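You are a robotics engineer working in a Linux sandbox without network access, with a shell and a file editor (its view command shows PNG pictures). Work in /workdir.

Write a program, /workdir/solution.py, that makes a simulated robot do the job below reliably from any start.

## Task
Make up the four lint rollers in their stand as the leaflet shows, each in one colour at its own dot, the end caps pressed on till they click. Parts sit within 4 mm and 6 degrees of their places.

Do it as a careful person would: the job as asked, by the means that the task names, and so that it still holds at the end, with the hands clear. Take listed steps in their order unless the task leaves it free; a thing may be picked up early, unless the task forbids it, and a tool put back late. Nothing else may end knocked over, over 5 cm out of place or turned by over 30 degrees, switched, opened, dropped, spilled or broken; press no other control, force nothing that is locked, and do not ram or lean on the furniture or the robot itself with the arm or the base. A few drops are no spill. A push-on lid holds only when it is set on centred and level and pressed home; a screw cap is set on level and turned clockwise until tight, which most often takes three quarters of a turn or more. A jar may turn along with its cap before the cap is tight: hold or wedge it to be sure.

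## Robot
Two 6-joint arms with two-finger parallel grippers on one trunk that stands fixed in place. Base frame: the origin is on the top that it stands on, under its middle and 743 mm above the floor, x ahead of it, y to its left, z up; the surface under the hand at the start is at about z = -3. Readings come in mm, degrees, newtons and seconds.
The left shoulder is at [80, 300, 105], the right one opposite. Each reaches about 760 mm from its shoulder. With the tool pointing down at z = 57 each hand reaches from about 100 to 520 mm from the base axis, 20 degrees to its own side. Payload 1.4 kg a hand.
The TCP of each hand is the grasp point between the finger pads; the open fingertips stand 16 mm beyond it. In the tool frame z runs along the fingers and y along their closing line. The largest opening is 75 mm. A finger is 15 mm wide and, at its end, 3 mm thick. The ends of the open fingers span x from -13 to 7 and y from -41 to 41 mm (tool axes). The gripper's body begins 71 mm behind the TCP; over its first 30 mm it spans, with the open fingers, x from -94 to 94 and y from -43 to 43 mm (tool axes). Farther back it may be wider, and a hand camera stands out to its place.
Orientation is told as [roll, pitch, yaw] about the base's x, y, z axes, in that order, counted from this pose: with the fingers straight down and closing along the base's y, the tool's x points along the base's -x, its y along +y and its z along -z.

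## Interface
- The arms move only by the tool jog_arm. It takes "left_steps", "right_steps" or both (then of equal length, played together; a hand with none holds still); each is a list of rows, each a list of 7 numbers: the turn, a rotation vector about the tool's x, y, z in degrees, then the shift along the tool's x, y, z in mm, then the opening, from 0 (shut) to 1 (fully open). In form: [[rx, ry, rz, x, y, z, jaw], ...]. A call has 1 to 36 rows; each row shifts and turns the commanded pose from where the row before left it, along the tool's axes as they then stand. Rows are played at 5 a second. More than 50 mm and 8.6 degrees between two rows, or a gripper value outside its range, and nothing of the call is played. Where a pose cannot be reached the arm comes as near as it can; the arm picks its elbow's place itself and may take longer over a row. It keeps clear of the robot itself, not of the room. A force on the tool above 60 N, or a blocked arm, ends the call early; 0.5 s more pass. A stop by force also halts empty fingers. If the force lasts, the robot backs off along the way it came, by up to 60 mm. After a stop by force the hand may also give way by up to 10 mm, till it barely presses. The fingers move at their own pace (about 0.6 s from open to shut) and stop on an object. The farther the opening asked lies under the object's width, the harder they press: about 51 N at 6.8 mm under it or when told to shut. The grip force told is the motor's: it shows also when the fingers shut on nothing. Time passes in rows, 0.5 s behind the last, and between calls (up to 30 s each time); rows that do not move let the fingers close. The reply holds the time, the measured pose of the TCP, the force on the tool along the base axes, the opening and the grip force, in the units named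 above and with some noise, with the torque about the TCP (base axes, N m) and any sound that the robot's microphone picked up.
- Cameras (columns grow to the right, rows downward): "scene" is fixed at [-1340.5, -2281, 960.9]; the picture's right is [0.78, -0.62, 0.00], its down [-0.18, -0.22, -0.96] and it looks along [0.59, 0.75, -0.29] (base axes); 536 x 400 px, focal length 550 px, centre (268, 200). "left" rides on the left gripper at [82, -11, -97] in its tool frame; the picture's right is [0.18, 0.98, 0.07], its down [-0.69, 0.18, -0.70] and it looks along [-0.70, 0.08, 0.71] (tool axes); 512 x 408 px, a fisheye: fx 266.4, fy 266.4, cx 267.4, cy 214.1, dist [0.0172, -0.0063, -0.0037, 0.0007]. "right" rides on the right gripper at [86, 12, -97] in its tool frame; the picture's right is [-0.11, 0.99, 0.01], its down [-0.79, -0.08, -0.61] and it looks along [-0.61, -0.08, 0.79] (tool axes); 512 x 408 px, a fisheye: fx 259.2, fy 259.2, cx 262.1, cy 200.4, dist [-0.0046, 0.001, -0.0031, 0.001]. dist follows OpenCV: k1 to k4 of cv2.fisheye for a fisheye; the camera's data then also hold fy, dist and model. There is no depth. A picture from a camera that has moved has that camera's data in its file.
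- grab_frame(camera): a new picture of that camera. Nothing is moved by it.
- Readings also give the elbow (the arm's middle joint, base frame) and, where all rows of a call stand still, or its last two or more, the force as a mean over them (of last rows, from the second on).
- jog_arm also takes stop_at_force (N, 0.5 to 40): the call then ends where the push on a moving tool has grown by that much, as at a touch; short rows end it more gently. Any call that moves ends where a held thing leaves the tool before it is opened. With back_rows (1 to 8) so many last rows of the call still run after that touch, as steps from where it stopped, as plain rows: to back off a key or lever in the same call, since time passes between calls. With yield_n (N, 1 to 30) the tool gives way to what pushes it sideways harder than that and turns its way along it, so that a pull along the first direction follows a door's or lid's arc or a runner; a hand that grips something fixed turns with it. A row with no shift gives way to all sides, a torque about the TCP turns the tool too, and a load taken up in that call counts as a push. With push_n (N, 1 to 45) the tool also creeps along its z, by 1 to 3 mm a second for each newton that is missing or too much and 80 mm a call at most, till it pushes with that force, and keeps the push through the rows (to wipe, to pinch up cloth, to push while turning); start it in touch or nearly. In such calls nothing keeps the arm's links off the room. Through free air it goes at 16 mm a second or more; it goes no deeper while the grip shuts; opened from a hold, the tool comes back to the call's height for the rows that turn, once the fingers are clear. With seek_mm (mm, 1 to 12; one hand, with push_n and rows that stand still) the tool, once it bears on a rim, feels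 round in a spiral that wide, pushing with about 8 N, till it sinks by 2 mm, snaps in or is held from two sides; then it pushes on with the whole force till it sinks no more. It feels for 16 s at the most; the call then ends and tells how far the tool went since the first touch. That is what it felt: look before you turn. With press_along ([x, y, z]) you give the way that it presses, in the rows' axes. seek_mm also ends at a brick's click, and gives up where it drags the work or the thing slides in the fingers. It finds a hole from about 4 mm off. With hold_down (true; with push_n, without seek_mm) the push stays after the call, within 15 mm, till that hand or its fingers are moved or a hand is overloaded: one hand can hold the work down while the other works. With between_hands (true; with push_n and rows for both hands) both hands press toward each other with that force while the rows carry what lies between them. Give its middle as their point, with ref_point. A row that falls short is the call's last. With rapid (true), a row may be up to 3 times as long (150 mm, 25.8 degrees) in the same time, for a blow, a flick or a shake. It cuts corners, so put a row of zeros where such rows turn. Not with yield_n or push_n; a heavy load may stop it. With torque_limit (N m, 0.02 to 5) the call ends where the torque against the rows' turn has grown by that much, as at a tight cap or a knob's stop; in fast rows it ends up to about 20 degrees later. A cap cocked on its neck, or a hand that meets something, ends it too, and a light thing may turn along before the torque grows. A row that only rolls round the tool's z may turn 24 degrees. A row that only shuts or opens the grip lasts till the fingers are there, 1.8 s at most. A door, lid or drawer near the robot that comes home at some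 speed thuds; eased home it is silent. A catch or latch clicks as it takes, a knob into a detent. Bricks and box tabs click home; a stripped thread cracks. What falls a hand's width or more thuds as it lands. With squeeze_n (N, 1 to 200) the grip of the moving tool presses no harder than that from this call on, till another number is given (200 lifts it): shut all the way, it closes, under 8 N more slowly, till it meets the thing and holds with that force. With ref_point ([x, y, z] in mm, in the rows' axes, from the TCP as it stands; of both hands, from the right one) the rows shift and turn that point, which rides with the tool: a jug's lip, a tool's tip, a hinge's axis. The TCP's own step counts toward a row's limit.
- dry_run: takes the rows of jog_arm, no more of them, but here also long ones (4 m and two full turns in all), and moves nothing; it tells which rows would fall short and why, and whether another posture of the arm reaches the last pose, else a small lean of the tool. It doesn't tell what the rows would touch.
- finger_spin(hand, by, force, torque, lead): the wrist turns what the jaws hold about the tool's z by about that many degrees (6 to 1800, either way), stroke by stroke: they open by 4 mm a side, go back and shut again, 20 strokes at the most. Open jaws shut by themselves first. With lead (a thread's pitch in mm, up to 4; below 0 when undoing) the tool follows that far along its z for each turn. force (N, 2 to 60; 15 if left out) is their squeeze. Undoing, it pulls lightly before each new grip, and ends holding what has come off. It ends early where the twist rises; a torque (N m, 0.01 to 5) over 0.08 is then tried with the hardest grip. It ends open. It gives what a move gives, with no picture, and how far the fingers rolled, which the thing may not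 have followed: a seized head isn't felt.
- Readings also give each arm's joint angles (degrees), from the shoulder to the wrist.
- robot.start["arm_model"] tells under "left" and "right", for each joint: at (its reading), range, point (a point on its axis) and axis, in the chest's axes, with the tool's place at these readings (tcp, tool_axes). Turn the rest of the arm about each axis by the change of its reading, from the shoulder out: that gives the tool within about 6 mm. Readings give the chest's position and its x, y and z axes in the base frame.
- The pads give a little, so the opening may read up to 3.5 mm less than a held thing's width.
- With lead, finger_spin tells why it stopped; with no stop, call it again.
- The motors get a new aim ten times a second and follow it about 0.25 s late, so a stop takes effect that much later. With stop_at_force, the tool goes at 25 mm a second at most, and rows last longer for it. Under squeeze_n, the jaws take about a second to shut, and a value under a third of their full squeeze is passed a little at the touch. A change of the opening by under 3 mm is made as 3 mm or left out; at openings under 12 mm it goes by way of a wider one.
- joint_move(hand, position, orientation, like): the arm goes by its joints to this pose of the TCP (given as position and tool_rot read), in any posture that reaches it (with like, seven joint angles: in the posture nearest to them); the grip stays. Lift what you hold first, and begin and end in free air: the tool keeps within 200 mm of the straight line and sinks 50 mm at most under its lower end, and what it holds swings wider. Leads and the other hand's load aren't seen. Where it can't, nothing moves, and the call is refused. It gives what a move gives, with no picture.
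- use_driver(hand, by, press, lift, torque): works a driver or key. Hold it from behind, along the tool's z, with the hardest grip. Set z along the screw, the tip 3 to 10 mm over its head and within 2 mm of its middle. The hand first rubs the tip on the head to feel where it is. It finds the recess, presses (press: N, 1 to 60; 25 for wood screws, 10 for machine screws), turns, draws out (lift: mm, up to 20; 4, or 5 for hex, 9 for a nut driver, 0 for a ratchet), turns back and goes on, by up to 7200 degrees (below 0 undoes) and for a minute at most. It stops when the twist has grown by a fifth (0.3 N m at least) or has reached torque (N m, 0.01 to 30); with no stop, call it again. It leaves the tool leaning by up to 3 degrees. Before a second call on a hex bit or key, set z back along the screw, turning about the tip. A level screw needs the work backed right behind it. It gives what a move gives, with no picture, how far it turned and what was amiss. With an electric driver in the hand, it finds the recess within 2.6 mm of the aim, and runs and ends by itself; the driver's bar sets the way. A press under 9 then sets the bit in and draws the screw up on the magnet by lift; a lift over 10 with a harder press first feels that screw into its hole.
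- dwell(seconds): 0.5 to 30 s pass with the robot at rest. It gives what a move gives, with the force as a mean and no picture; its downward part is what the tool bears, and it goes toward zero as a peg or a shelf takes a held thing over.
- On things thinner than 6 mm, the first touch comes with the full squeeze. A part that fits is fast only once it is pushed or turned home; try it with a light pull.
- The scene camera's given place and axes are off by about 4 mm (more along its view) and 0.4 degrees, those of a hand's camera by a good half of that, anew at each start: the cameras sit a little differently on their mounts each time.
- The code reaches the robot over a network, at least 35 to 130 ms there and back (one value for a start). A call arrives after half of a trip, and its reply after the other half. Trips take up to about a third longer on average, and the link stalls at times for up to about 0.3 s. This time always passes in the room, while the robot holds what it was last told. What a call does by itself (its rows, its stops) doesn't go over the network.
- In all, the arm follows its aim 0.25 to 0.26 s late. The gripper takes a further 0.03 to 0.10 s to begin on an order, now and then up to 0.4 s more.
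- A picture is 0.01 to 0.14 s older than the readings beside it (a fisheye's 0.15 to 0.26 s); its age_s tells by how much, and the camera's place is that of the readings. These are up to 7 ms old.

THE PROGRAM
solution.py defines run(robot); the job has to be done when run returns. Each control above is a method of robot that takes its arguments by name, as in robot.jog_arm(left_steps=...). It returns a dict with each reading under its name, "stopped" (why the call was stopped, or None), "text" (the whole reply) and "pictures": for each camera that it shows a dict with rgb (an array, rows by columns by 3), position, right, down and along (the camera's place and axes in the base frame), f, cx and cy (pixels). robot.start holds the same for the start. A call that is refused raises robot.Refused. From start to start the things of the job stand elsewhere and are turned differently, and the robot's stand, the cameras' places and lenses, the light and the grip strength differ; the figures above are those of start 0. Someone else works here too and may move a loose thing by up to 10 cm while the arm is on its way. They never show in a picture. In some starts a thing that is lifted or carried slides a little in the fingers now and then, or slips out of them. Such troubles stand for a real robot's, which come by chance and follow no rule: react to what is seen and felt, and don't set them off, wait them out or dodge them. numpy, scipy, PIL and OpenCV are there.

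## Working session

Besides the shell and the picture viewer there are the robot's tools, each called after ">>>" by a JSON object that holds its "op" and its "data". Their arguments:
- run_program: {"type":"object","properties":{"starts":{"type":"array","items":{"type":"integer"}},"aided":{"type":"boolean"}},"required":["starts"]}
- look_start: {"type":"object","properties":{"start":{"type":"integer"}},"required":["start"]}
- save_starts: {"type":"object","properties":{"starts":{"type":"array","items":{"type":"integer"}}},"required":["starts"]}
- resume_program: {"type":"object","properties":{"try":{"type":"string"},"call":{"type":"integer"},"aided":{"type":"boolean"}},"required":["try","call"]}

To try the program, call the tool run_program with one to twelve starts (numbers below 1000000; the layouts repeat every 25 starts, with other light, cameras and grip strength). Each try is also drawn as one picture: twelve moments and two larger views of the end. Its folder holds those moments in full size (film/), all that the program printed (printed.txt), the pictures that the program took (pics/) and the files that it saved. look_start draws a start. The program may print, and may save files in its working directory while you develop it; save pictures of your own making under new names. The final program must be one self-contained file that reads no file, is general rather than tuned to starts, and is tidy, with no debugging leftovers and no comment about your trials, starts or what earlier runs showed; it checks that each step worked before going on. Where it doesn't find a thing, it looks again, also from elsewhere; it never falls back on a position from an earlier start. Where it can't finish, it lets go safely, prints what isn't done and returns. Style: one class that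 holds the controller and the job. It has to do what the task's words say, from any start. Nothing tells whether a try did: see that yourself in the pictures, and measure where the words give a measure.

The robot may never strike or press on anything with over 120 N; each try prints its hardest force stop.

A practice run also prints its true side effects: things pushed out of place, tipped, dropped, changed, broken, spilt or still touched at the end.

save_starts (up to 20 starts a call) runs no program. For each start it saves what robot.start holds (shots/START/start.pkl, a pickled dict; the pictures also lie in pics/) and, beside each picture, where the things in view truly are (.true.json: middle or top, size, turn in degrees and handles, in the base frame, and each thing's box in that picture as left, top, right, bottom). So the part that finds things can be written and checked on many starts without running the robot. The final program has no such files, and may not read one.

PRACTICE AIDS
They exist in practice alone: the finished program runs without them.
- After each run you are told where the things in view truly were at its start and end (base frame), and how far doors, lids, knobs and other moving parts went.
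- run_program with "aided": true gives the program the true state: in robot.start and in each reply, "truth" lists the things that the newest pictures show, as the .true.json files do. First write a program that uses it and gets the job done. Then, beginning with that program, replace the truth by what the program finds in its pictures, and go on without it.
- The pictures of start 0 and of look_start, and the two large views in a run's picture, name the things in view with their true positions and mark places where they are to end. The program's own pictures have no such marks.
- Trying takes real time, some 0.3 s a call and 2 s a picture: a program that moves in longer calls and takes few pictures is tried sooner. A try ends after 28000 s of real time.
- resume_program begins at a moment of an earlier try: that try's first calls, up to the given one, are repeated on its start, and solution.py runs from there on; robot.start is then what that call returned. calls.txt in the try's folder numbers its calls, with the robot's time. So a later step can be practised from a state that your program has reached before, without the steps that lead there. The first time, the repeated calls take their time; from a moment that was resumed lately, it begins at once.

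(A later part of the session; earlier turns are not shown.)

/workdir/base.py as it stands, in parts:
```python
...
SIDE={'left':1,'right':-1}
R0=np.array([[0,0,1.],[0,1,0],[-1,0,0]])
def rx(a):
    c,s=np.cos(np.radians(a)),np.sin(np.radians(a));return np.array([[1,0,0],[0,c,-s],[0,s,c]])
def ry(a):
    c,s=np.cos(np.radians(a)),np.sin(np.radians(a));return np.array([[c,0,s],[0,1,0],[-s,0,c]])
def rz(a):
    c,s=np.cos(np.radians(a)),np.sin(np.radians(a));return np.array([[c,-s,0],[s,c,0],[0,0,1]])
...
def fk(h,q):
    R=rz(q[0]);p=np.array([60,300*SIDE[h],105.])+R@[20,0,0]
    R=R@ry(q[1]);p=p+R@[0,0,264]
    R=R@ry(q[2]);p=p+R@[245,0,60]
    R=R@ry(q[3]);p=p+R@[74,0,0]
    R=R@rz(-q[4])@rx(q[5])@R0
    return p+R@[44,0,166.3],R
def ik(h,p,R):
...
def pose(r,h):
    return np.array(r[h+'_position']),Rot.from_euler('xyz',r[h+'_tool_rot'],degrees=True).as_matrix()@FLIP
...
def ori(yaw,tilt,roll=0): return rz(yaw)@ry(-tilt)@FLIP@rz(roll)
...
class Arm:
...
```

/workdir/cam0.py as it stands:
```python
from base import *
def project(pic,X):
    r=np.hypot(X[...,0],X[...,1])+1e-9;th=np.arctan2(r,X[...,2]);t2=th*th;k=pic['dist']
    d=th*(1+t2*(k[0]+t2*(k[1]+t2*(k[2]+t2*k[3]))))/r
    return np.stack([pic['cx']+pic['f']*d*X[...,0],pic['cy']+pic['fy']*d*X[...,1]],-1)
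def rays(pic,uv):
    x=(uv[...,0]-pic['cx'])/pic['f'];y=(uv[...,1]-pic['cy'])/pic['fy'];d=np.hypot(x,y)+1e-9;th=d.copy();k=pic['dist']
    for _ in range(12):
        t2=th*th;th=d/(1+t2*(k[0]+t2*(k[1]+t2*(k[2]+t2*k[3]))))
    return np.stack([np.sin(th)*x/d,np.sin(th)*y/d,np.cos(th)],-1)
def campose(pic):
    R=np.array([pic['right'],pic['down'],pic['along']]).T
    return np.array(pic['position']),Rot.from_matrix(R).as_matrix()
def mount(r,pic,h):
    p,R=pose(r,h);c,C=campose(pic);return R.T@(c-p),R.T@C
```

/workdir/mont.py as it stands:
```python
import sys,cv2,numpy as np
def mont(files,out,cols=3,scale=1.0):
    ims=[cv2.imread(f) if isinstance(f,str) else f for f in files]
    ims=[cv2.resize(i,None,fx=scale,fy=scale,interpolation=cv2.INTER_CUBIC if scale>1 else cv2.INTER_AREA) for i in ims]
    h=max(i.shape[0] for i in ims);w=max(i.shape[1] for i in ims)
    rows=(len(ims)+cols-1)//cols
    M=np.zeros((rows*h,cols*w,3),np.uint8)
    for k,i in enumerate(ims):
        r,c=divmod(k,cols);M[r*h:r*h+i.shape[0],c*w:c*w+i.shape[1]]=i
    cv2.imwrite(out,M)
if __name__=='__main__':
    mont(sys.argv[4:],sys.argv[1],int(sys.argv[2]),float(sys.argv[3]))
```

```bash
cd /workdir && cat > kfit.py <<'E'
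from cam0 import *
import sys
from scipy.optimize import least_squares
def chain(h,q):
    P=[];A=[]
    R=np.eye(3);p=np.array([60,300*SIDE[h],105.]);P.append(p);A.append(R[:,2])
    R=rz(q[0]);p=p+R@[20,0,0];P.append(p);A.append(R[:,1])
    R=R@ry(q[1]);p=p+R@[0,0,264];P.append(p);A.append(R[:,1])
    R=R@ry(q[2]);p=p+R@[245,0,60];P.append(p);A.append(R[:,1])
    R=R@ry(q[3]);p=p+R@[74,0,0];P.append(p);A.append(-R[:,2])
    R=R@rz(-q[4]);P.append(p);A.append(R[:,0])
    return np.array(P),np.array(A),R@rx(q[5])@R0
def grav(h,q):
    P,A,R=chain(h,q)
    com=[(1,(P[1]+P[2])/2,1.47),(2,(P[2]+P[3])/2,0.98),(3,(P[3]+P[4])/2,0.47),(4,P[4],0.4),(5,P[4]+R@[20,0,80],0.7)]
    return np.array([sum(A[j]@np.cross(c-P[j],[0,0,-9.81*m])/1000 for k,c,m in com if k>=j) for j in range(6)])
if __name__=='__main__':
  for d in sys.argv[1:]:
    L=pickle.load(open(d+'/log.pkl','rb'));V=L['log'];S=pickle.load(open(d+'/sfm.pkl','rb'))
    for v,ps in zip(V,S['poses']):
        h=v['h'];v['qm']=ik(h,*pose(v['r'],h));v['m']=mount(v['r'],v['pic'],h);v['g']=grav(h,v['qm']);v['ps']=ps
    for h in SIDE:
        ms=np.array([v['m'][0] for v in V if v['h']==h]);print('mount',ms.mean(0),ms.std(0))
    def model(x,v,use):
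        h=v['h'];y=x[7+30*(h=='left'):][:30]
        q=v['qm']+y[:6]
        if 'g' in use: q=q+y[6:12]*v['g']
        if 'b' in use: q=q+y[12:18]*np.tanh(v['g']/0.03)
        if 'd' in use: q=q+y[24:30]*np.tanh((v['q']-v['q0'])/2)
        p,R=fk(h,q)
        return p+R@(v['m'][0]+y[18:21]),R@Rot.from_rotvec(y[21:24],degrees=True).as_matrix()@v['m'][1],q,y
    def res(x,use):
        G=Rot.from_rotvec(x[:3],degrees=True).as_matrix();o=[]
        for v in V:
            c,C=model(x,v,use)[:2]
            o.append(np.r_[(G@v['ps'][0]*(1+x[6]/100)+x[3:6]-c),Rot.from_matrix(G@v['ps'][1]@C.T).as_rotvec(degrees=True)*4])
        return np.r_[np.ravel(o),x[7:]*np.tile([.1]*6+[.3]*6+[.3]*6+[.2]*3+[2]*3+[.3]*6,2)]
    for use in ('','g','gb','gbd'):
        r=least_squares(res,np.zeros(67),args=(use,),loss='soft_l1',max_nfev=8)
        e=r.fun[:6*len(V)].reshape(-1,6)/[1,1,1,4,4,4];print(d,use,'rms',e.std(0),'mad',1.48*np.median(abs(e),0))
    for k in (0,1): print(r.x[7+30*k:][:30].reshape(-1,6))
    print(r.x[:7])
    G=Rot.from_rotvec(r.x[:3],degrees=True).as_matrix();x=r.x;E=[];raw=[]
    for v in V:
        c,C,q,y=model(x,v,use);Cm=Rot.from_rotvec(y[21:24],degrees=True).as_matrix()@v['m'][1]
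        R=G@v['ps'][1]@Cm.T;p=G@v['ps'][0]*(1+x[6]/100)+x[3:6]-R@(v['m'][0]+y[18:21])
        E.append(ik(v['h'],p,R)-q);raw.append(np.r_[p-pose(v['r'],v['h'])[0],Rot.from_matrix(R@pose(v['r'],v['h'])[1].T).as_rotvec(degrees=True)])
    print('joint resid mad',1.48*np.median(np.abs(E),0));print('raw',np.array(raw)[::9])
E
time python3 kfit.py runs/005_start1 runs/005_start2
```

```text
mount [ 82.48 -23.16 -97.56] [0.15 0.17 0.17]
mount [ 84.57  13.02 -97.44] [0.16 0.17 0.15]
runs/005_start1  rms [1.14 1.09 1.05 0.14 0.25 0.17] mad [0.79 0.87 0.81 0.15 0.25 0.2 ]
runs/005_start1 g rms [0.67 0.67 0.5  0.09 0.11 0.15] mad [0.59 0.54 0.43 0.09 0.12 0.16]
runs/005_start1 gb rms [1.1  1.27 0.99 0.11 0.12 0.17] mad [0.94 0.94 0.67 0.09 0.11 0.21]
runs/005_start1 gbd rms [1.02 1.22 1.   0.11 0.12 0.13] mad [0.95 1.06 0.72 0.1  0.11 0.13]
[[-0.09  0.08  0.14  0.63  1.01 -1.97]
 [ 0.    0.04 -0.04  0.37  0.73  0.02]
 [-0.    0.08  0.14  0.17 -0.08 -0.01]
 [ 0.99 -0.64 -0.35 -0.09 -0.06 -0.19]
 [-0.14 -0.01  0.06 -0.02 -0.02 -0.09]]
[[-0.22 -0.04 -0.07 -0.39  1.73  2.69]
 [ 0.    0.07  0.03  0.37  0.63  0.05]
 [-0.   -0.04 -0.07  0.09  0.14  0.02]
 [-1.99  1.81 -0.98  0.16 -0.04 -0.44]
 [-0.08 -0.04 -0.05 -0.07 -0.07 -0.03]]
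[-0.42  0.01 -0.61  1.   -1.25 -0.64 -0.56]
joint resid mad [0.22 0.25 0.4  0.29 0.15 0.26]
raw [[ 1.68 -2.72  0.42 -1.35 -0.39 -2.61]
 [-2.85 -4.74 -0.55  0.02  0.14 -3.39]
 [-5.39 -3.01 -2.27  0.09  1.24 -3.27]
 [ 0.72 -6.1  -2.9  -0.81  0.31 -3.02]
 [-1.63 -3.94 -3.32  1.53  1.27 -3.09]
 [-3.17 -3.25 -2.64 -0.33 -0.29  2.3 ]
 [-0.67 -2.81 -6.85 -1.78 -0.67  0.54]
 [-1.26 -7.33 -1.62 -1.21  0.78  1.81]
 [ 0.88  1.2  -0.68 -2.21  0.48  1.76]]
mount [ 82.48 -22.53 -95.38] [0.13 0.17 0.16]
mount [  86.22   19.13 -100.33] [0.17 0.13 0.17]
runs/005_start2  rms [0.72 0.74 0.51 0.16 0.19 0.16] mad [0.85 0.82 0.52 0.17 0.15 0.19]
runs/005_start2 g rms [1.17 1.74 0.65 0.11 0.1  0.17] mad [1.01 1.5  0.75 0.12 0.1  0.19]
runs/005_start2 gb rms [1.64 2.32 0.93 0.11 0.12 0.18] mad [1.58 1.86 0.8  0.11 0.12 0.2 ]
runs/005_start2 gbd rms [1.69 2.45 0.95 0.1  0.11 0.14] mad [1.72 2.01 0.88 0.11 0.1  0.11]
[[-0.39  0.01 -0.05 -0.27 -1.01 -0.82]
 [-0.    0.05  0.03  0.16  0.08 -0.  ]
 [-0.    0.01 -0.05  0.2   0.09 -0.06]
 [ 0.25 -0.29  0.11 -0.25 -0.34 -0.06]
 [-0.12 -0.01 -0.04 -0.02 -0.09 -0.06]]
[[-0.17 -0.12 -0.09 -0.41  0.62  0.7 ]
 [ 0.    0.07 -0.07  0.26  0.1   0.01]
 [-0.   -0.12 -0.09  0.1   0.17  0.03]
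 [-0.6   0.52 -0.31 -0.13 -0.36 -0.2 ]
 [-0.1   0.01 -0.   -0.11 -0.09 -0.04]]
[ 0.12  0.01 -0.15  0.17 -0.1  -0.01  0.1 ]
joint resid mad [0.36 0.48 0.6  0.36 0.25 0.46]
raw [[ 5.25 -1.12  3.88 -0.71 -0.67 -0.49]
 [-0.33 -4.31  5.19 -0.66 -0.16 -1.02]
 [-1.75 -1.62  1.9  -0.57  0.31 -1.  ]
 [ 3.67 -4.75  1.8  -0.77 -0.2  -0.47]
 [-1.97 -2.74  1.78 -0.3   0.34 -1.11]
 [-2.03  0.62 -0.45  1.28 -0.11  0.33]
 [-2.15  1.34 -0.18  0.46  0.27  0.69]
 [ 1.87 -2.35 -1.72  0.95  0.27  0.3 ]
 [ 1.14  1.74 -5.75  0.01  1.57  0.44]]
real	0m24.025s
user	0m29.627s
sys	0m0.080s
```

```bash
cd /workdir && sed -i "s/r=least_squares(res,np.zeros(67),args=(use,),loss='soft_l1',max_nfev=8)/r=least_squares(res,np.zeros(67),args=(use,),method='lm',max_nfev=280)/; s/for use in ('','g','gb','gbd')/for use in ('','g','gb','gbd')/; s/;print('raw',np.array(raw)\[::9\])//" kfit.py; export OMP_NUM_THREADS=1; (python3 kfit.py runs/005_start1 > tmp/1.txt & python3 kfit.py runs/005_start2 >tmp/2.txt; wait); cat tmp/1.txt tmp/2.txt
```

```text
mount [ 82.48 -23.16 -97.56] [0.15 0.17 0.17]
mount [ 84.57  13.02 -97.44] [0.16 0.17 0.15]
runs/005_start1  rms [0.8  0.79 0.58 0.14 0.21 0.16] mad [0.65 0.73 0.56 0.15 0.18 0.19]
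runs/005_start1 g rms [0.67 0.65 0.51 0.09 0.11 0.15] mad [0.62 0.56 0.47 0.08 0.11 0.16]
runs/005_start1 gb rms [0.68 0.65 0.51 0.08 0.1  0.15] mad [0.6  0.58 0.44 0.08 0.1  0.15]
runs/005_start1 gbd rms [0.55 0.46 0.5  0.08 0.09 0.1 ] mad [0.49 0.42 0.4  0.07 0.1  0.09]
[[-0.43  0.    0.1   0.24  1.32 -2.61]
 [ 0.    0.05  0.1   0.49  1.1  -1.92]
 [ 0.    0.    0.01  0.09 -0.02  0.06]
 [-0.01 -0.14 -0.8  -0.02  0.08 -0.  ]
 [-0.18 -0.02 -0.02 -0.01 -0.03 -0.06]]
[[-0.41  0.41 -0.36 -1.32  1.73  2.09]
 [ 0.    0.02  0.1   0.19  0.54 -0.27]
 [ 0.    0.05 -0.04  0.15  0.01 -0.  ]
 [-3.98  2.81  2.5   0.17 -0.08 -0.04]
 [-0.12  0.01  0.02 -0.01 -0.06 -0.05]]
[-0.87 -0.27 -0.61  5.95 -7.02 -2.87 -1.61]
joint resid mad [0.1  0.15 0.19 0.22 0.09 0.14]
mount [ 82.48 -22.53 -95.38] [0.13 0.17 0.16]
mount [  86.22   19.13 -100.33] [0.17 0.13 0.17]
runs/005_start2  rms [0.73 0.72 0.52 0.16 0.19 0.17] mad [0.89 0.81 0.49 0.18 0.15 0.2 ]
runs/005_start2 g rms [0.72 0.66 0.35 0.09 0.1  0.16] mad [0.8  0.8  0.31 0.09 0.1  0.19]
runs/005_start2 gb rms [0.72 0.67 0.34 0.08 0.09 0.16] mad [0.76 0.76 0.3  0.09 0.08 0.19]
runs/005_start2 gbd rms [0.6  0.57 0.3  0.07 0.07 0.1 ] mad [0.56 0.65 0.2  0.07 0.06 0.09]
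[[-0.83  0.17 -0.02 -0.6  -1.05 -1.29]
 [ 0.    0.05  0.09  0.33  0.86 -1.17]
 [ 0.    0.02 -0.    0.08  0.01 -0.  ]
 [-1.27 -1.33  4.38 -0.14 -0.19  0.02]
 [-0.14 -0.05 -0.04 -0.04 -0.09 -0.02]]
[[-0.1   0.3  -0.01 -1.76  0.8   0.49]
 [ 0.    0.03  0.07  0.22  0.36 -0.73]
 [ 0.    0.03 -0.    0.13  0.07  0.06]
 [-4.15  2.47  1.04 -0.23 -0.35 -0.04]
 [-0.13 -0.04 -0.05 -0.02 -0.05 -0.06]]
[-0.03 -0.02 -0.15  6.55 -3.19 -2.44 -1.53]
joint resid mad [0.13 0.12 0.15 0.15 0.11 0.15]
```

```bash
cd /workdir && cat > kfit2.py <<'E'
from kfit import *
def fk2(h,q,y):
    R=Rot.from_rotvec([y[3],y[4],0],degrees=True).as_matrix()@rz(q[0]);p=np.array([60,300*SIDE[h],105.])+y[:3]+R@[20+y[5],y[6],0]
    R=R@ry(q[1]);p=p+R@[0,0,264+y[7]]
    R=R@ry(q[2]);p=p+R@[245+y[8],0,60]
    R=R@ry(q[3]);p=p+R@[74+y[9],0,0]
    R=R@rz(-q[4])@rx(q[5])@R0
    return p+R@[44,0,166.3],R
for d in sys.argv[1:]:
    L=pickle.load(open(d+'/log.pkl','rb'));V=L['log'];S=pickle.load(open(d+'/sfm.pkl','rb'))
    last={}
    for v,ps,n in zip(V,S['poses'],S['cnt']):
        h=v['h'];v['qm']=ik(h,*pose(v['r'],h));v['m']=mount(v['r'],v['pic'],h);v['g']=grav(h,v['qm']);v['ps']=ps;v['n']=n
    V=[v for v in V if v['n']>85 and abs(v['q']-v['q0']).max()>0]
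    def model(x,v,use):
        h=v['h'];y=x[7+42*(h=='left'):][:42]
        q=v['qm']+y[:6]+y[6:12]*v['g']+y[12:18]*np.tanh(v['g']/0.03)+y[24:30]*np.tanh((v['q']-v['q0'])/2)*np.exp(-(v['g']/0.15)**2)
        p,R=fk2(h,q,y[30:]*np.r_[[('B' in use)]*5,[('L' in use)]*7])
        return p+R@(v['m'][0]+y[18:21]),R@Rot.from_rotvec(y[21:24],degrees=True).as_matrix()@v['m'][1],q,y
    def res(x,use):
        G=Rot.from_rotvec(x[:3],degrees=True).as_matrix();o=[]
        for v in V:
            c,C=model(x,v,use)[:2]
            o.append(np.r_[(G@v['ps'][0]*(1+x[6]/100)+x[3:6]-c),Rot.from_matrix(G@v['ps'][1]@C.T).as_rotvec(degrees=True)*5]/0.4)
        return np.r_[np.ravel(o),x[7:]*np.tile([.1]*6+[1]*6+[3]*6+[.5]*3+[4]*3+[3]*6+[.3]*3+[2]*2+[.3]*7,2)]
    for use in ('','B','L','BL'):
        x=np.zeros(91)
        for it in range(3):
            r=res(x,use);J=np.array([(res(x+1e-4*e,use)-r)*1e4 for e in np.eye(91)]).T;x-=np.linalg.lstsq(J,r,rcond=None)[0]
        e=res(x,use)[:6*len(V)].reshape(-1,6)/[1,1,1,5,5,5]*.4;print(d,use,'rms',e.std(0),x[:7])
    for k in (0,1): print(x[7+42*k:][:42].reshape(-1,6))
E
export OMP_NUM_THREADS=1; (python3 kfit2.py runs/005_start1 > tmp/1.txt & python3 kfit2.py runs/005_start2 >tmp/2.txt; wait); cat tmp/1.txt tmp/2.txt
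```

```text
runs/005_start1  rms [0.52 0.45 0.43 0.07 0.08 0.08] [-0.85 -0.28 -0.58  6.23 -6.55 -2.67 -1.58]
runs/005_start1 B rms [0.48 0.4  0.36 0.06 0.08 0.08] [-0.84 -0.29 -0.56  6.52 -6.6  -1.45 -1.86]
runs/005_start1 L rms [0.49 0.4  0.36 0.07 0.08 0.08] [-0.85 -0.33 -0.61  6.55 -6.7  -2.05 -1.47]
runs/005_start1 BL rms [0.48 0.39 0.36 0.06 0.07 0.08] [-0.85 -0.3  -0.53  6.52 -6.51 -1.7  -1.78]
[[-0.42 -0.27  0.43  0.45  1.38 -2.69]
 [ 0.    0.05  0.03  0.39  0.72 -0.24]
 [-0.   -0.    0.    0.14  0.03  0.02]
 [-0.03 -0.2  -0.78  0.    0.04  0.01]
 [-0.17  0.    0.   -0.09 -0.15 -0.01]
 [ 0.01  1.2  -0.81 -0.03  0.13  0.38]
 [-0.02  0.09  0.58 -0.54 -0.   -0.  ]]
[[-0.22  0.27  0.08 -1.3   1.73  2.21]
 [-0.    0.04  0.07  0.29  0.7   0.39]
 [-0.    0.    0.    0.13  0.05 -0.03]
 [-4.13  2.82  2.23  0.14 -0.07 -0.07]
 [-0.13 -0.    0.    0.04 -0.12 -0.08]
 [-0.01 -1.2   0.81 -0.16 -0.13  0.25]
 [ 0.08  0.18 -0.24  0.45 -0.   -0.  ]]
runs/005_start2  rms [0.56 0.54 0.29 0.07 0.07 0.09] [-0.07  0.02 -0.25  5.62 -3.28 -2.04 -1.5 ]
runs/005_start2 B rms [0.54 0.51 0.29 0.07 0.06 0.09] [-0.03  0.01 -0.14  5.59 -2.92 -3.12 -1.28]
runs/005_start2 L rms [0.52 0.51 0.26 0.07 0.06 0.09] [-0.03  0.02 -0.2   5.94 -2.43 -3.25 -1.57]
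runs/005_start2 BL rms [0.51 0.51 0.26 0.07 0.06 0.09] [-0.   -0.01 -0.11  6.09 -2.31 -3.3  -1.58]
[[-0.67 -0.32  1.04 -0.63 -1.   -1.19]
 [ 0.    0.06 -0.06  0.51  0.78 -1.11]
 [-0.   -0.    0.    0.13 -0.01 -0.  ]
 [-1.36 -1.33  4.82 -0.17 -0.25  0.04]
 [-0.12 -0.   -0.   -0.1  -0.11 -0.05]
 [ 0.02  0.11 -0.17 -0.    0.13  1.42]
 [ 0.13 -0.22 -0.11  0.5  -0.    0.  ]]
[[-0.14  0.47  0.11 -1.92  0.82  0.41]
 [-0.    0.03  0.06  0.26  0.56  0.02]
 [-0.    0.    0.    0.17  0.07  0.  ]
 [-4.19  2.32  0.6  -0.22 -0.34 -0.05]
 [-0.13  0.    0.    0.08 -0.12 -0.07]
 [-0.02 -0.11  0.17 -0.04 -0.13  0.19]
 [ 0.6  -1.65 -1.07 -0.57 -0.   -0.  ]]
```

```bash
cd /workdir && cat base.py > solution.py; cat >> solution.py <<'E'
def run(robot):
    arms={h:Arm(robot,h) for h in SIDE}
    log=[]
    a=arms['right'];b=arms['left'];h='right'
    def shot(a):
        r=robot.dwell(seconds=0.5)
        log.append(dict(h=a.h,q=a.q,r=r,pic=robot.grab_frame(camera=a.h)['pictures'][a.h]))
    def go(a,p,*o,s=True):
        a.go(ik(a.h,p,ori(*o)))
        if s: shot(a)
    b.go(ik('left',[390,295,230],ori(0,25)))
    go(a,[380,-330,70],0,0);go(a,[330,-330,70],0,0);go(a,[270,-330,70],0,0);go(a,[230,-360,70],-20,0)
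    go(a,[400,-290,60],80,0);go(a,[220,-270,70],80,0)
    go(a,[260,-120,80],40,0);go(a,[230,-60,70],80,20);go(a,[250,-40,60],50,0);go(a,[250,-150,70],10,10)
    go(a,[330,-200,60],0,0);go(a,[360,-200,35],0,0);go(a,[390,-215,45],0,30);go(a,[390,-215,100],0,30)
    pickle.dump(dict(log=log,start=robot.start),open('log.pkl','wb'))
E
```

```text
(no output)
```

>>> {"op": "run_program", "data": {"starts": [1], "aided": true}}

```text
start 1: the program ran to its end; ended at 49 s after 45 calls; force stops 0; side effects: none; picture: runs/006_start1/film.png
truly, at the start (base frame, mm): roller stand middle [211.0, -31.0, 20.0], turned 89.0 degrees; orange roller handle middle [286.0, -417.0, 25.0], turned -92.0 degrees; orange guard ring middle [316.0, -201.0, 4.0], turned -111.0 degrees; roller core middle [529.0, 203.0, 51.0], turned 5.0 degrees; sticky refill middle [341.0, 130.0, 51.0], turned 90.0 degrees; blue roller handle middle [291.0, -307.0, 25.0], turned -92.0 degrees; blue guard ring middle [363.0, -31.0, 4.0], turned -93.0 degrees; roller core middle [150.0, 241.0, 51.0], turned -60.0 degrees; sticky refill middle [277.0, 287.0, 51.0], turned 62.0 degrees; green roller handle middle [283.0, -470.0, 25.0], turned -92.0 degrees; green guard ring middle [339.0, 53.0, 4.0], turned -103.0 degrees; roller core middle [322.0, 214.0, 51.0], turned -91.0 degrees; sticky refill middle [391.0, 368.0, 51.0], turned -40.0 degrees; red roller handle middle [288.0, -362.0, 25.0], turned -92.0 degrees; red guard ring middle [343.0, -118.0, 4.0], turned -30.0 degrees; roller core middle [109.0, -55.0, 51.0], turned 135.0 degrees
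truly, at the end (base frame, mm): roller stand middle [211.0, -31.0, 20.0], turned 89.0 degrees; orange roller handle middle [286.0, -417.0, 25.0], turned -92.0 degrees; orange guard ring middle [316.0, -201.0, 4.0], turned -111.0 degrees; roller core middle [529.0, 203.0, 51.0], turned 5.0 degrees; sticky refill middle [341.0, 130.0, 51.0], turned 90.0 degrees; blue roller handle middle [291.0, -307.0, 25.0], turned -92.0 degrees; blue guard ring middle [363.0, -31.0, 4.0], turned -93.0 degrees; roller core middle [150.0, 241.0, 51.0], turned -60.0 degrees; sticky refill middle [277.0, 287.0, 51.0], turned 62.0 degrees; green roller handle middle [283.0, -470.0, 25.0], turned -92.0 degrees; green guard ring middle [339.0, 53.0, 4.0], turned -103.0 degrees; roller core middle [322.0, 214.0, 51.0], turned -91.0 degrees; sticky refill middle [391.0, 368.0, 51.0], turned -40.0 degrees; red roller handle middle [288.0, -362.0, 25.0], turned -92.0 degrees; red guard ring middle [343.0, -118.0, 4.0], turned -30.0 degrees; roller core middle [109.0, -55.0, 51.0], turned 135.0 degrees
```

```bash
cd /workdir && python3 - <<'E'
from base import *
import glob
from mont import mont
L=pickle.load(open(sorted(glob.glob('runs/*/log.pkl'))[-1],'rb'))
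g=lambda o:(255*(o/255)**0.7).astype(np.uint8)
mont([g(L['log'][i]['pic']['rgb'][::-1,::-1,::-1])[60:,60:450] for i in (0,2,3,4,5,7,8,11,12)],'tmp/a.png',3,1.4)
E
```

```text
(no output)
```

View /workdir/tmp/a.png

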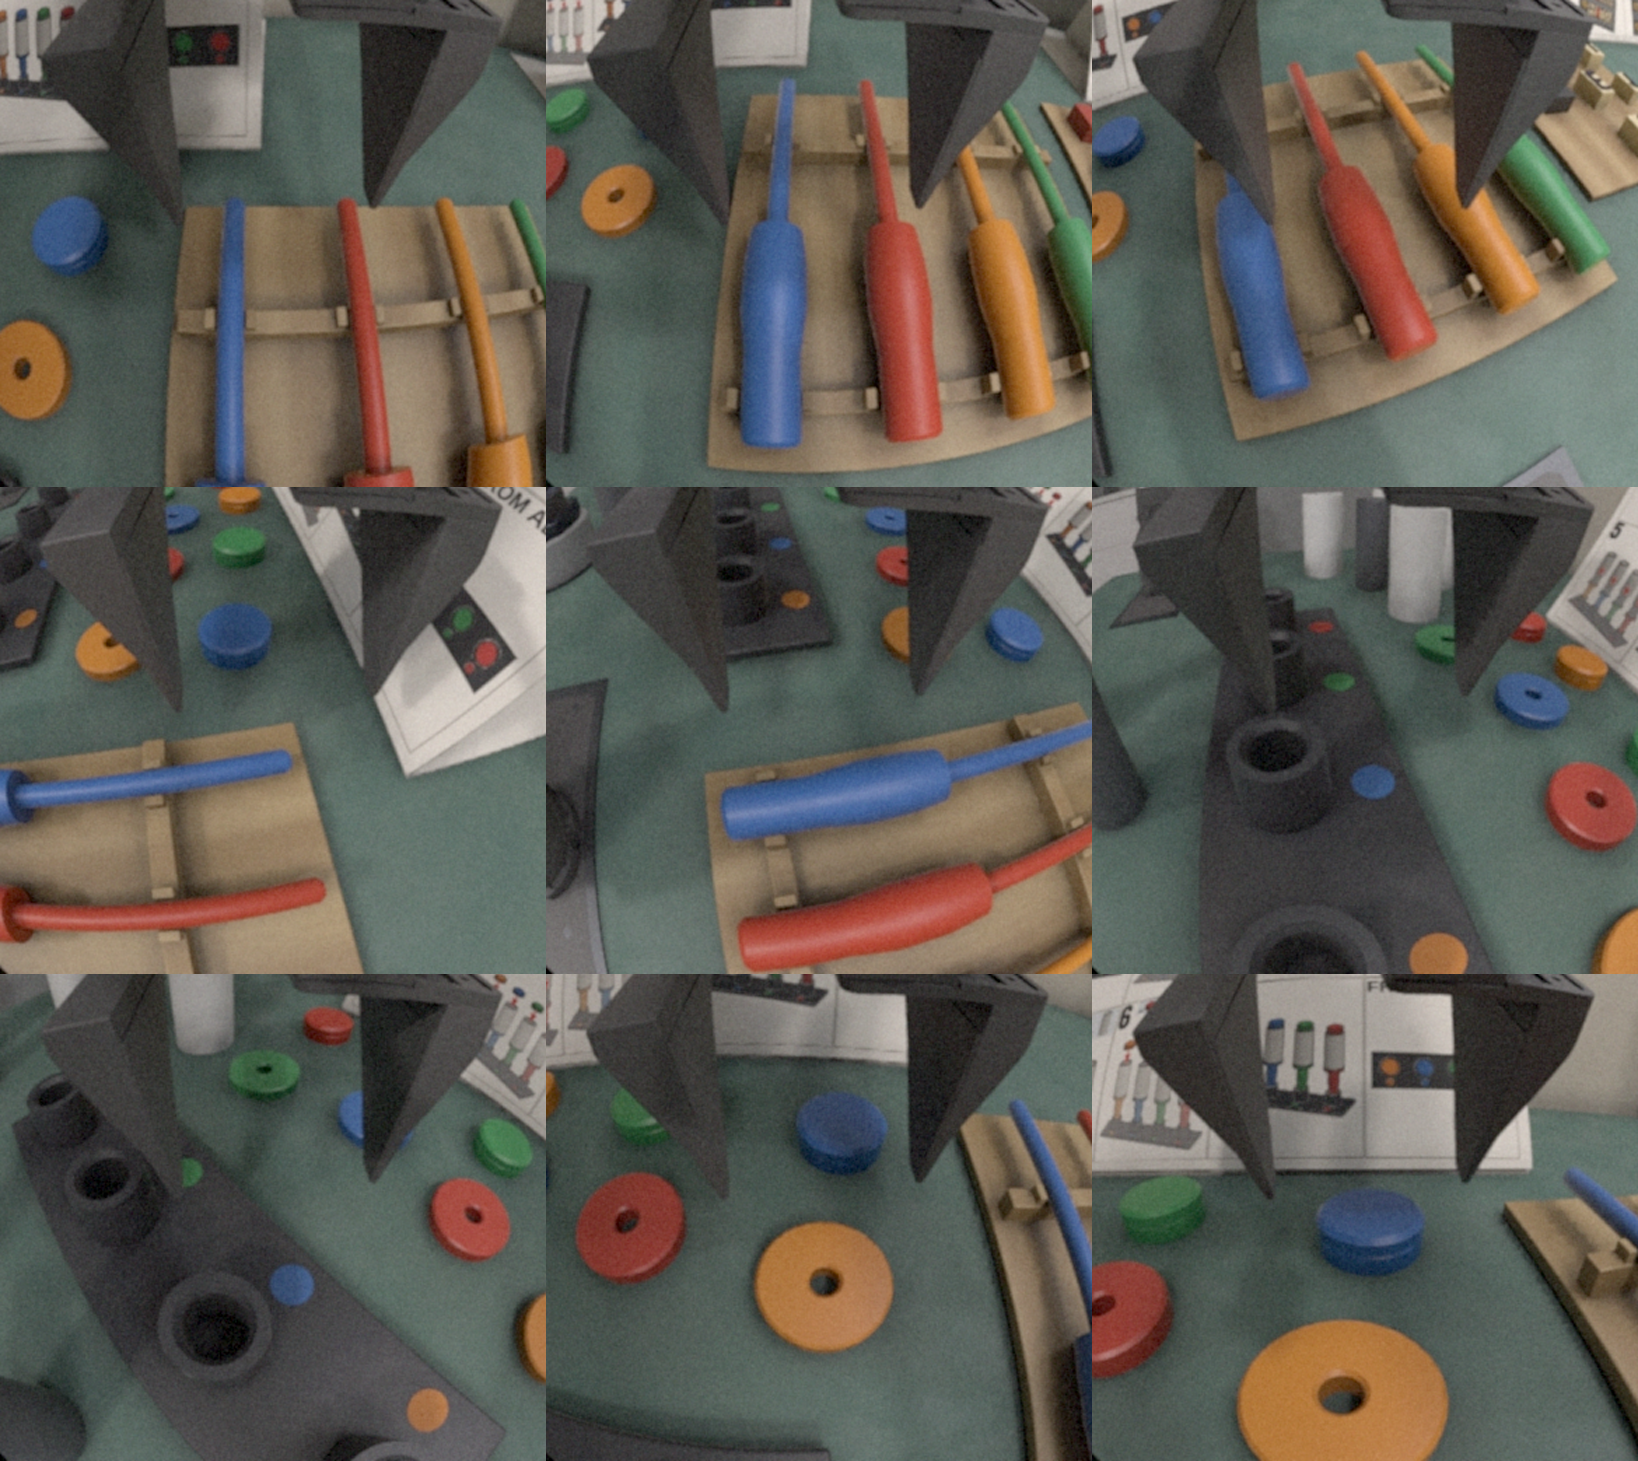

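```bash
cd /workdir && cat > ortho.py <<'E'
from kfit import *
from mont import mont
CAL={'right':np.array([[-0.43,0,0.1,0.24,1.32,-2.61],[0,0.05,0.1,0.49,1.1,0],[0,0,0.01,0.09,0,0],[0,-0.14,-0.8,-0.02,0.08,0]]),
'left':np.array([[-0.41,0.41,-0.36,-1.32,1.73,2.09],[0,0.02,0.1,0.19,0.54,0],[0,0.05,-0.04,0.15,0,0],[-3.98,2.81,2.5,0.17,-0.08,-0.04]])}
def tpose(r,h):
    y=CAL[h];q=ik(h,*pose(r,h));g=grav(h,q);return fk(h,q+y[0]+y[1]*g+y[2]*np.tanh(g/.03))
def cpose(v):
    h=v['h'];y=CAL[h];m=mount(v['r'],v['pic'],h);p,R=tpose(v['r'],h)
    return p+R@(m[0]+y[3,:3]),R@Rot.from_rotvec(y[3,3:],degrees=True).as_matrix()@m[1]
def ortho(v,o,a,b,ra,rb,k,grid=10,gam=0.7,cp=None):
    c,C=cp or cpose(v);A,B=np.meshgrid(np.arange(ra[0],ra[1],1/k),np.arange(rb[0],rb[1],1/k))
    X=np.array(o)+A[...,None]*a+B[...,None]*b
    uv=project(v['pic'],(X-c)@C).astype(np.float32)
    im=cv2.remap(v['pic']['rgb'][...,::-1],uv[...,0],uv[...,1],cv2.INTER_CUBIC);im=(255*(im/255)**gam).astype(np.uint8)
    for x in range(int(np.ceil(ra[0]/grid))*grid,int(ra[1]),grid):
        for y in range(int(np.ceil(rb[0]/grid))*grid,int(rb[1]),grid):
            cv2.circle(im,(round((x-ra[0])*k),round((y-rb[0])*k)),1,(0,255,255) if x%(5*grid)==0 or y%(5*grid)==0 else (255,255,255),-1)
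            if x%(5*grid)==0 and y%(5*grid)==0: cv2.putText(im,f'{x},{y}',(round((x-ra[0])*k)+2,round((y-rb[0])*k)-2),0,0.35,(0,255,255))
    return im
if __name__=='__main__':
    V=pickle.load(open('runs/006_start1/log.pkl','rb'))['log'];s=220.4/210;z0=-1.4
    ims=[]
    for i,cen in ((5,[291,-307,24.5]),(4,[291,-307,24.5])):
        ax=np.array([np.cos(np.radians(-2.3)),np.sin(np.radians(-2.3)),0]);c=cpose(V[i])[0];b=np.cross(ax,c-cen);b/=np.linalg.norm(b)
        ims.append(ortho(V[i],cen-ax*110.2,ax*s,b*s,(-10,220),(-22,22),6))
    row=[]
    for i,z,o in ((8,41*s,[200,-72]),(8,7*s,[200,-72])):
        row.append(ortho(V[i],[*o,z0+z],np.array([0,-s,0]),np.array([-s,0,0]),(-40,132.5),(-70,40),4,gam=.5))
    ims.append(np.hstack(row))
    cv2.imwrite('tmp/a.png',np.vstack(ims))
    S=pickle.load(open('runs/005_start1/sfm.pkl','rb'))
    for d,x in (('1',[-0.87,-0.27,-0.61,5.95,-7.02,-2.87,-1.61]),('2',[-0.03,-0.02,-0.15,6.55,-3.19,-2.44,-1.53])):
        X=pickle.load(open(f'runs/005_start{d}/sfm.pkl','rb'))['X']*(1+x[6]/100)@Rot.from_rotvec(x[:3],degrees=True).as_matrix().T+x[3:6]
        P=X[(X[:,0]>450)&(X[:,2]>25)&(X[:,1]>-400)&(X[:,1]<130)&(X[:,0]<750)]
        for t in (30,10,4,2):
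            k=np.linalg.lstsq(np.c_[np.ones(len(P)),P[:,1:]],P[:,0],rcond=None)[0];P=P[abs(np.c_[np.ones(len(P)),P[:,1:]]@k-P[:,0])<t]
        print(k*[1,100,100],np.degrees(np.arctan(k[2])),P.min(0),P.max(0))
E
python3 ortho.py
```

```text
[479.13   7.49  59.81] 30.88436304888855 [ 478.35 -349.2    25.26] [640.54  89.31 259.02]
[537.32   0.69  60.13] 31.017957267508987 [ 551.2  -357.61   25.26] [690.2   51.77 257.42]
```

View /workdir/tmp/a.png

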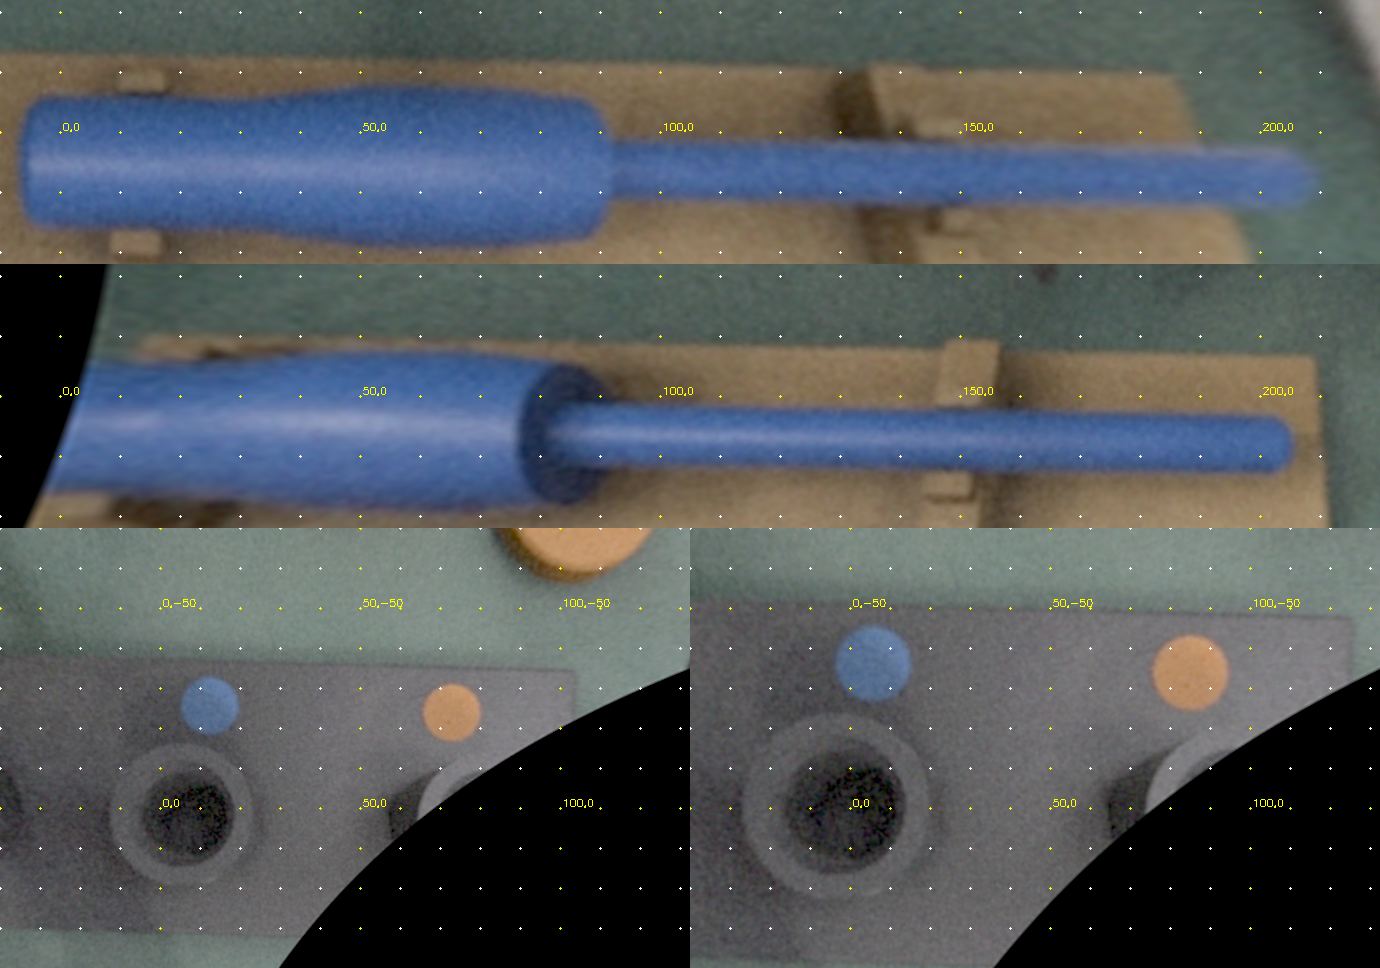

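```bash
cd /workdir && cat base.py > solution.py; cat >> solution.py <<'E'
def run(robot):
    arms={h:Arm(robot,h) for h in SIDE}
    log=[]
    a=arms['right'];b=arms['left'];h='right'
    def shot(a,cam=None):
        r=robot.dwell(seconds=0.5);cam=cam or a.h
        log.append(dict(h=cam,q=a.q,r=r,pic=robot.grab_frame(camera=cam)['pictures'][cam]))
    def go(a,p,*o): a.go(ik(a.h,p,ori(*o)))
    go(b,[390,295,230],0,25);go(b,[290,50,250],-85,55)
    a.jaw=0;go(a,[330,-120,230],0,40);shot(b);shot(a);shot(a,'scene')
    a.jaw=0.5;go(a,[330,-120,230],0,40);shot(a)
    a.jaw=1;go(a,[290,-100,230],85,90);shot(b);shot(a)
    go(a,[290,-160,160],85,5);shot(b)
    go(b,[300,-20,250],-85,55);go(a,[400,-300,200],0,40);shot(b);shot(a,'scene')
    go(b,[230,160,250],-130,45);shot(b)
    go(b,[60,60,250],-130,25);shot(b)
    pickle.dump(dict(log=log,start=robot.start),open('log.pkl','wb'))
E
sed -i '/go(b,\[60,60,250\]/d' solution.py; python3 -c "
from base import *
for h,p,o in (('left',[290,50,250],(-85,55)),('right',[330,-120,230],(0,40)),('right',[290,-100,230],(85,90)),('right',[290,-160,160],(85,5)),('left',[300,-20,250],(-85,55)),('left',[230,160,250],(-130,45)),('left',[160,100,250],(-115,45))): print(ik(h,p,ori(*o)))"; sed -i 's/\[230,160,250\],-130,45/[160,100,250],-115,45/' solution.py
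```

```text
[-32.33 -10.73   7.67  52.17  40.65  36.95]
[42.45 -6.74  1.67 63.3  25.71 35.02]
[  9.05 -26.81  55.88 -29.08 -75.95  -0.  ]
[ 36.04   2.94   2.91  80.86  -3.77 -48.85]
[-42.28  -1.38   0.55  44.46  33.76  27.91]
[-18.1    2.46 -11.87 119.87  41.   119.61]
[-41.69 -18.22   5.1   87.1   42.63  67.02]
```

>>> {"op": "run_program", "data": {"starts": [1], "aided": true}}

```text
start 1: the program ran to its end; ended at 39 s after 31 calls; force stops 0; side effects: none; picture: runs/007_start1/film.png
truly, at the start (base frame, mm): roller stand middle [211.0, -31.0, 20.0], turned 89.0 degrees; orange roller handle middle [286.0, -417.0, 25.0], turned -92.0 degrees; orange guard ring middle [316.0, -201.0, 4.0], turned -111.0 degrees; roller core middle [529.0, 203.0, 51.0], turned 5.0 degrees; sticky refill middle [341.0, 130.0, 51.0], turned 90.0 degrees; blue roller handle middle [291.0, -307.0, 25.0], turned -92.0 degrees; blue guard ring middle [363.0, -31.0, 4.0], turned -93.0 degrees; roller core middle [150.0, 241.0, 51.0], turned -60.0 degrees; sticky refill middle [277.0, 287.0, 51.0], turned 62.0 degrees; green roller handle middle [283.0, -470.0, 25.0], turned -92.0 degrees; green guard ring middle [339.0, 53.0, 4.0], turned -103.0 degrees; roller core middle [322.0, 214.0, 51.0], turned -91.0 degrees; sticky refill middle [391.0, 368.0, 51.0], turned -40.0 degrees; red roller handle middle [288.0, -362.0, 25.0], turned -92.0 degrees; red guard ring middle [343.0, -118.0, 4.0], turned -30.0 degrees; roller core middle [109.0, -55.0, 51.0], turned 135.0 degrees
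truly, at the end (base frame, mm): roller stand middle [211.0, -31.0, 20.0], turned 89.0 degrees; orange roller handle middle [286.0, -417.0, 25.0], turned -92.0 degrees; orange guard ring middle [316.0, -201.0, 4.0], turned -111.0 degrees; roller core middle [529.0, 203.0, 51.0], turned 5.0 degrees; sticky refill middle [341.0, 130.0, 51.0], turned 90.0 degrees; blue roller handle middle [291.0, -307.0, 25.0], turned -92.0 degrees; blue guard ring middle [363.0, -31.0, 4.0], turned -93.0 degrees; roller core middle [150.0, 241.0, 51.0], turned -60.0 degrees; green roller handle middle [283.0, -470.0, 25.0], turned -92.0 degrees; green guard ring middle [339.0, 53.0, 4.0], turned -103.0 degrees; roller core middle [322.0, 214.0, 51.0], turned -91.0 degrees; sticky refill middle [391.0, 368.0, 51.0], turned -40.0 degrees; red roller handle middle [288.0, -362.0, 25.0], turned -92.0 degrees; red guard ring middle [343.0, -118.0, 4.0], turned -30.0 degrees; roller core middle [109.0, -55.0, 51.0], turned 135.0 degrees; sticky refill middle [402.0, 216.0, 51.0], turned -157.0 degrees
```

```bash
cd /workdir && python3 - <<'E'
from ortho import *
V=pickle.load(open('runs/007_start1/log.pkl','rb'))['log']
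ims=[]
p,R=tpose(V[0]['r'],'right');ims.append(ortho(V[0],p,R[:,0],R[:,2],(-150,120),(-240,30),3,gam=.5))
p,R=tpose(V[4]['r'],'right');ims.append(ortho(V[4],p-R[:,2]*70,R[:,0],R[:,1],(-150,120),(-135,135),3,gam=.5))
p,R=tpose(V[6]['r'],'right');ims.append(ortho(V[6],p-R[:,0]*44,R[:,1],R[:,2],(-135,135),(-240,30),3,gam=.5))
ims.append(ortho(V[7],[0,-300,0],np.array([1,0,0]),np.array([0,0,-1]),(-60,480),(-520,20),1.5,grid=20,gam=.5));print(chain('right',ik('right',*pose(V[7]['r'],'right')))[0])
mont(ims,'tmp/a.png',2,1)
E
```

```text
[[  60.   -300.    105.  ]
 [  80.   -300.01  105.  ]
 [  35.4  -299.99  365.21]
 [ 282.97 -300.11  413.54]
 [ 329.43 -300.13  355.95]
 [ 329.43 -300.13  355.95]]
```

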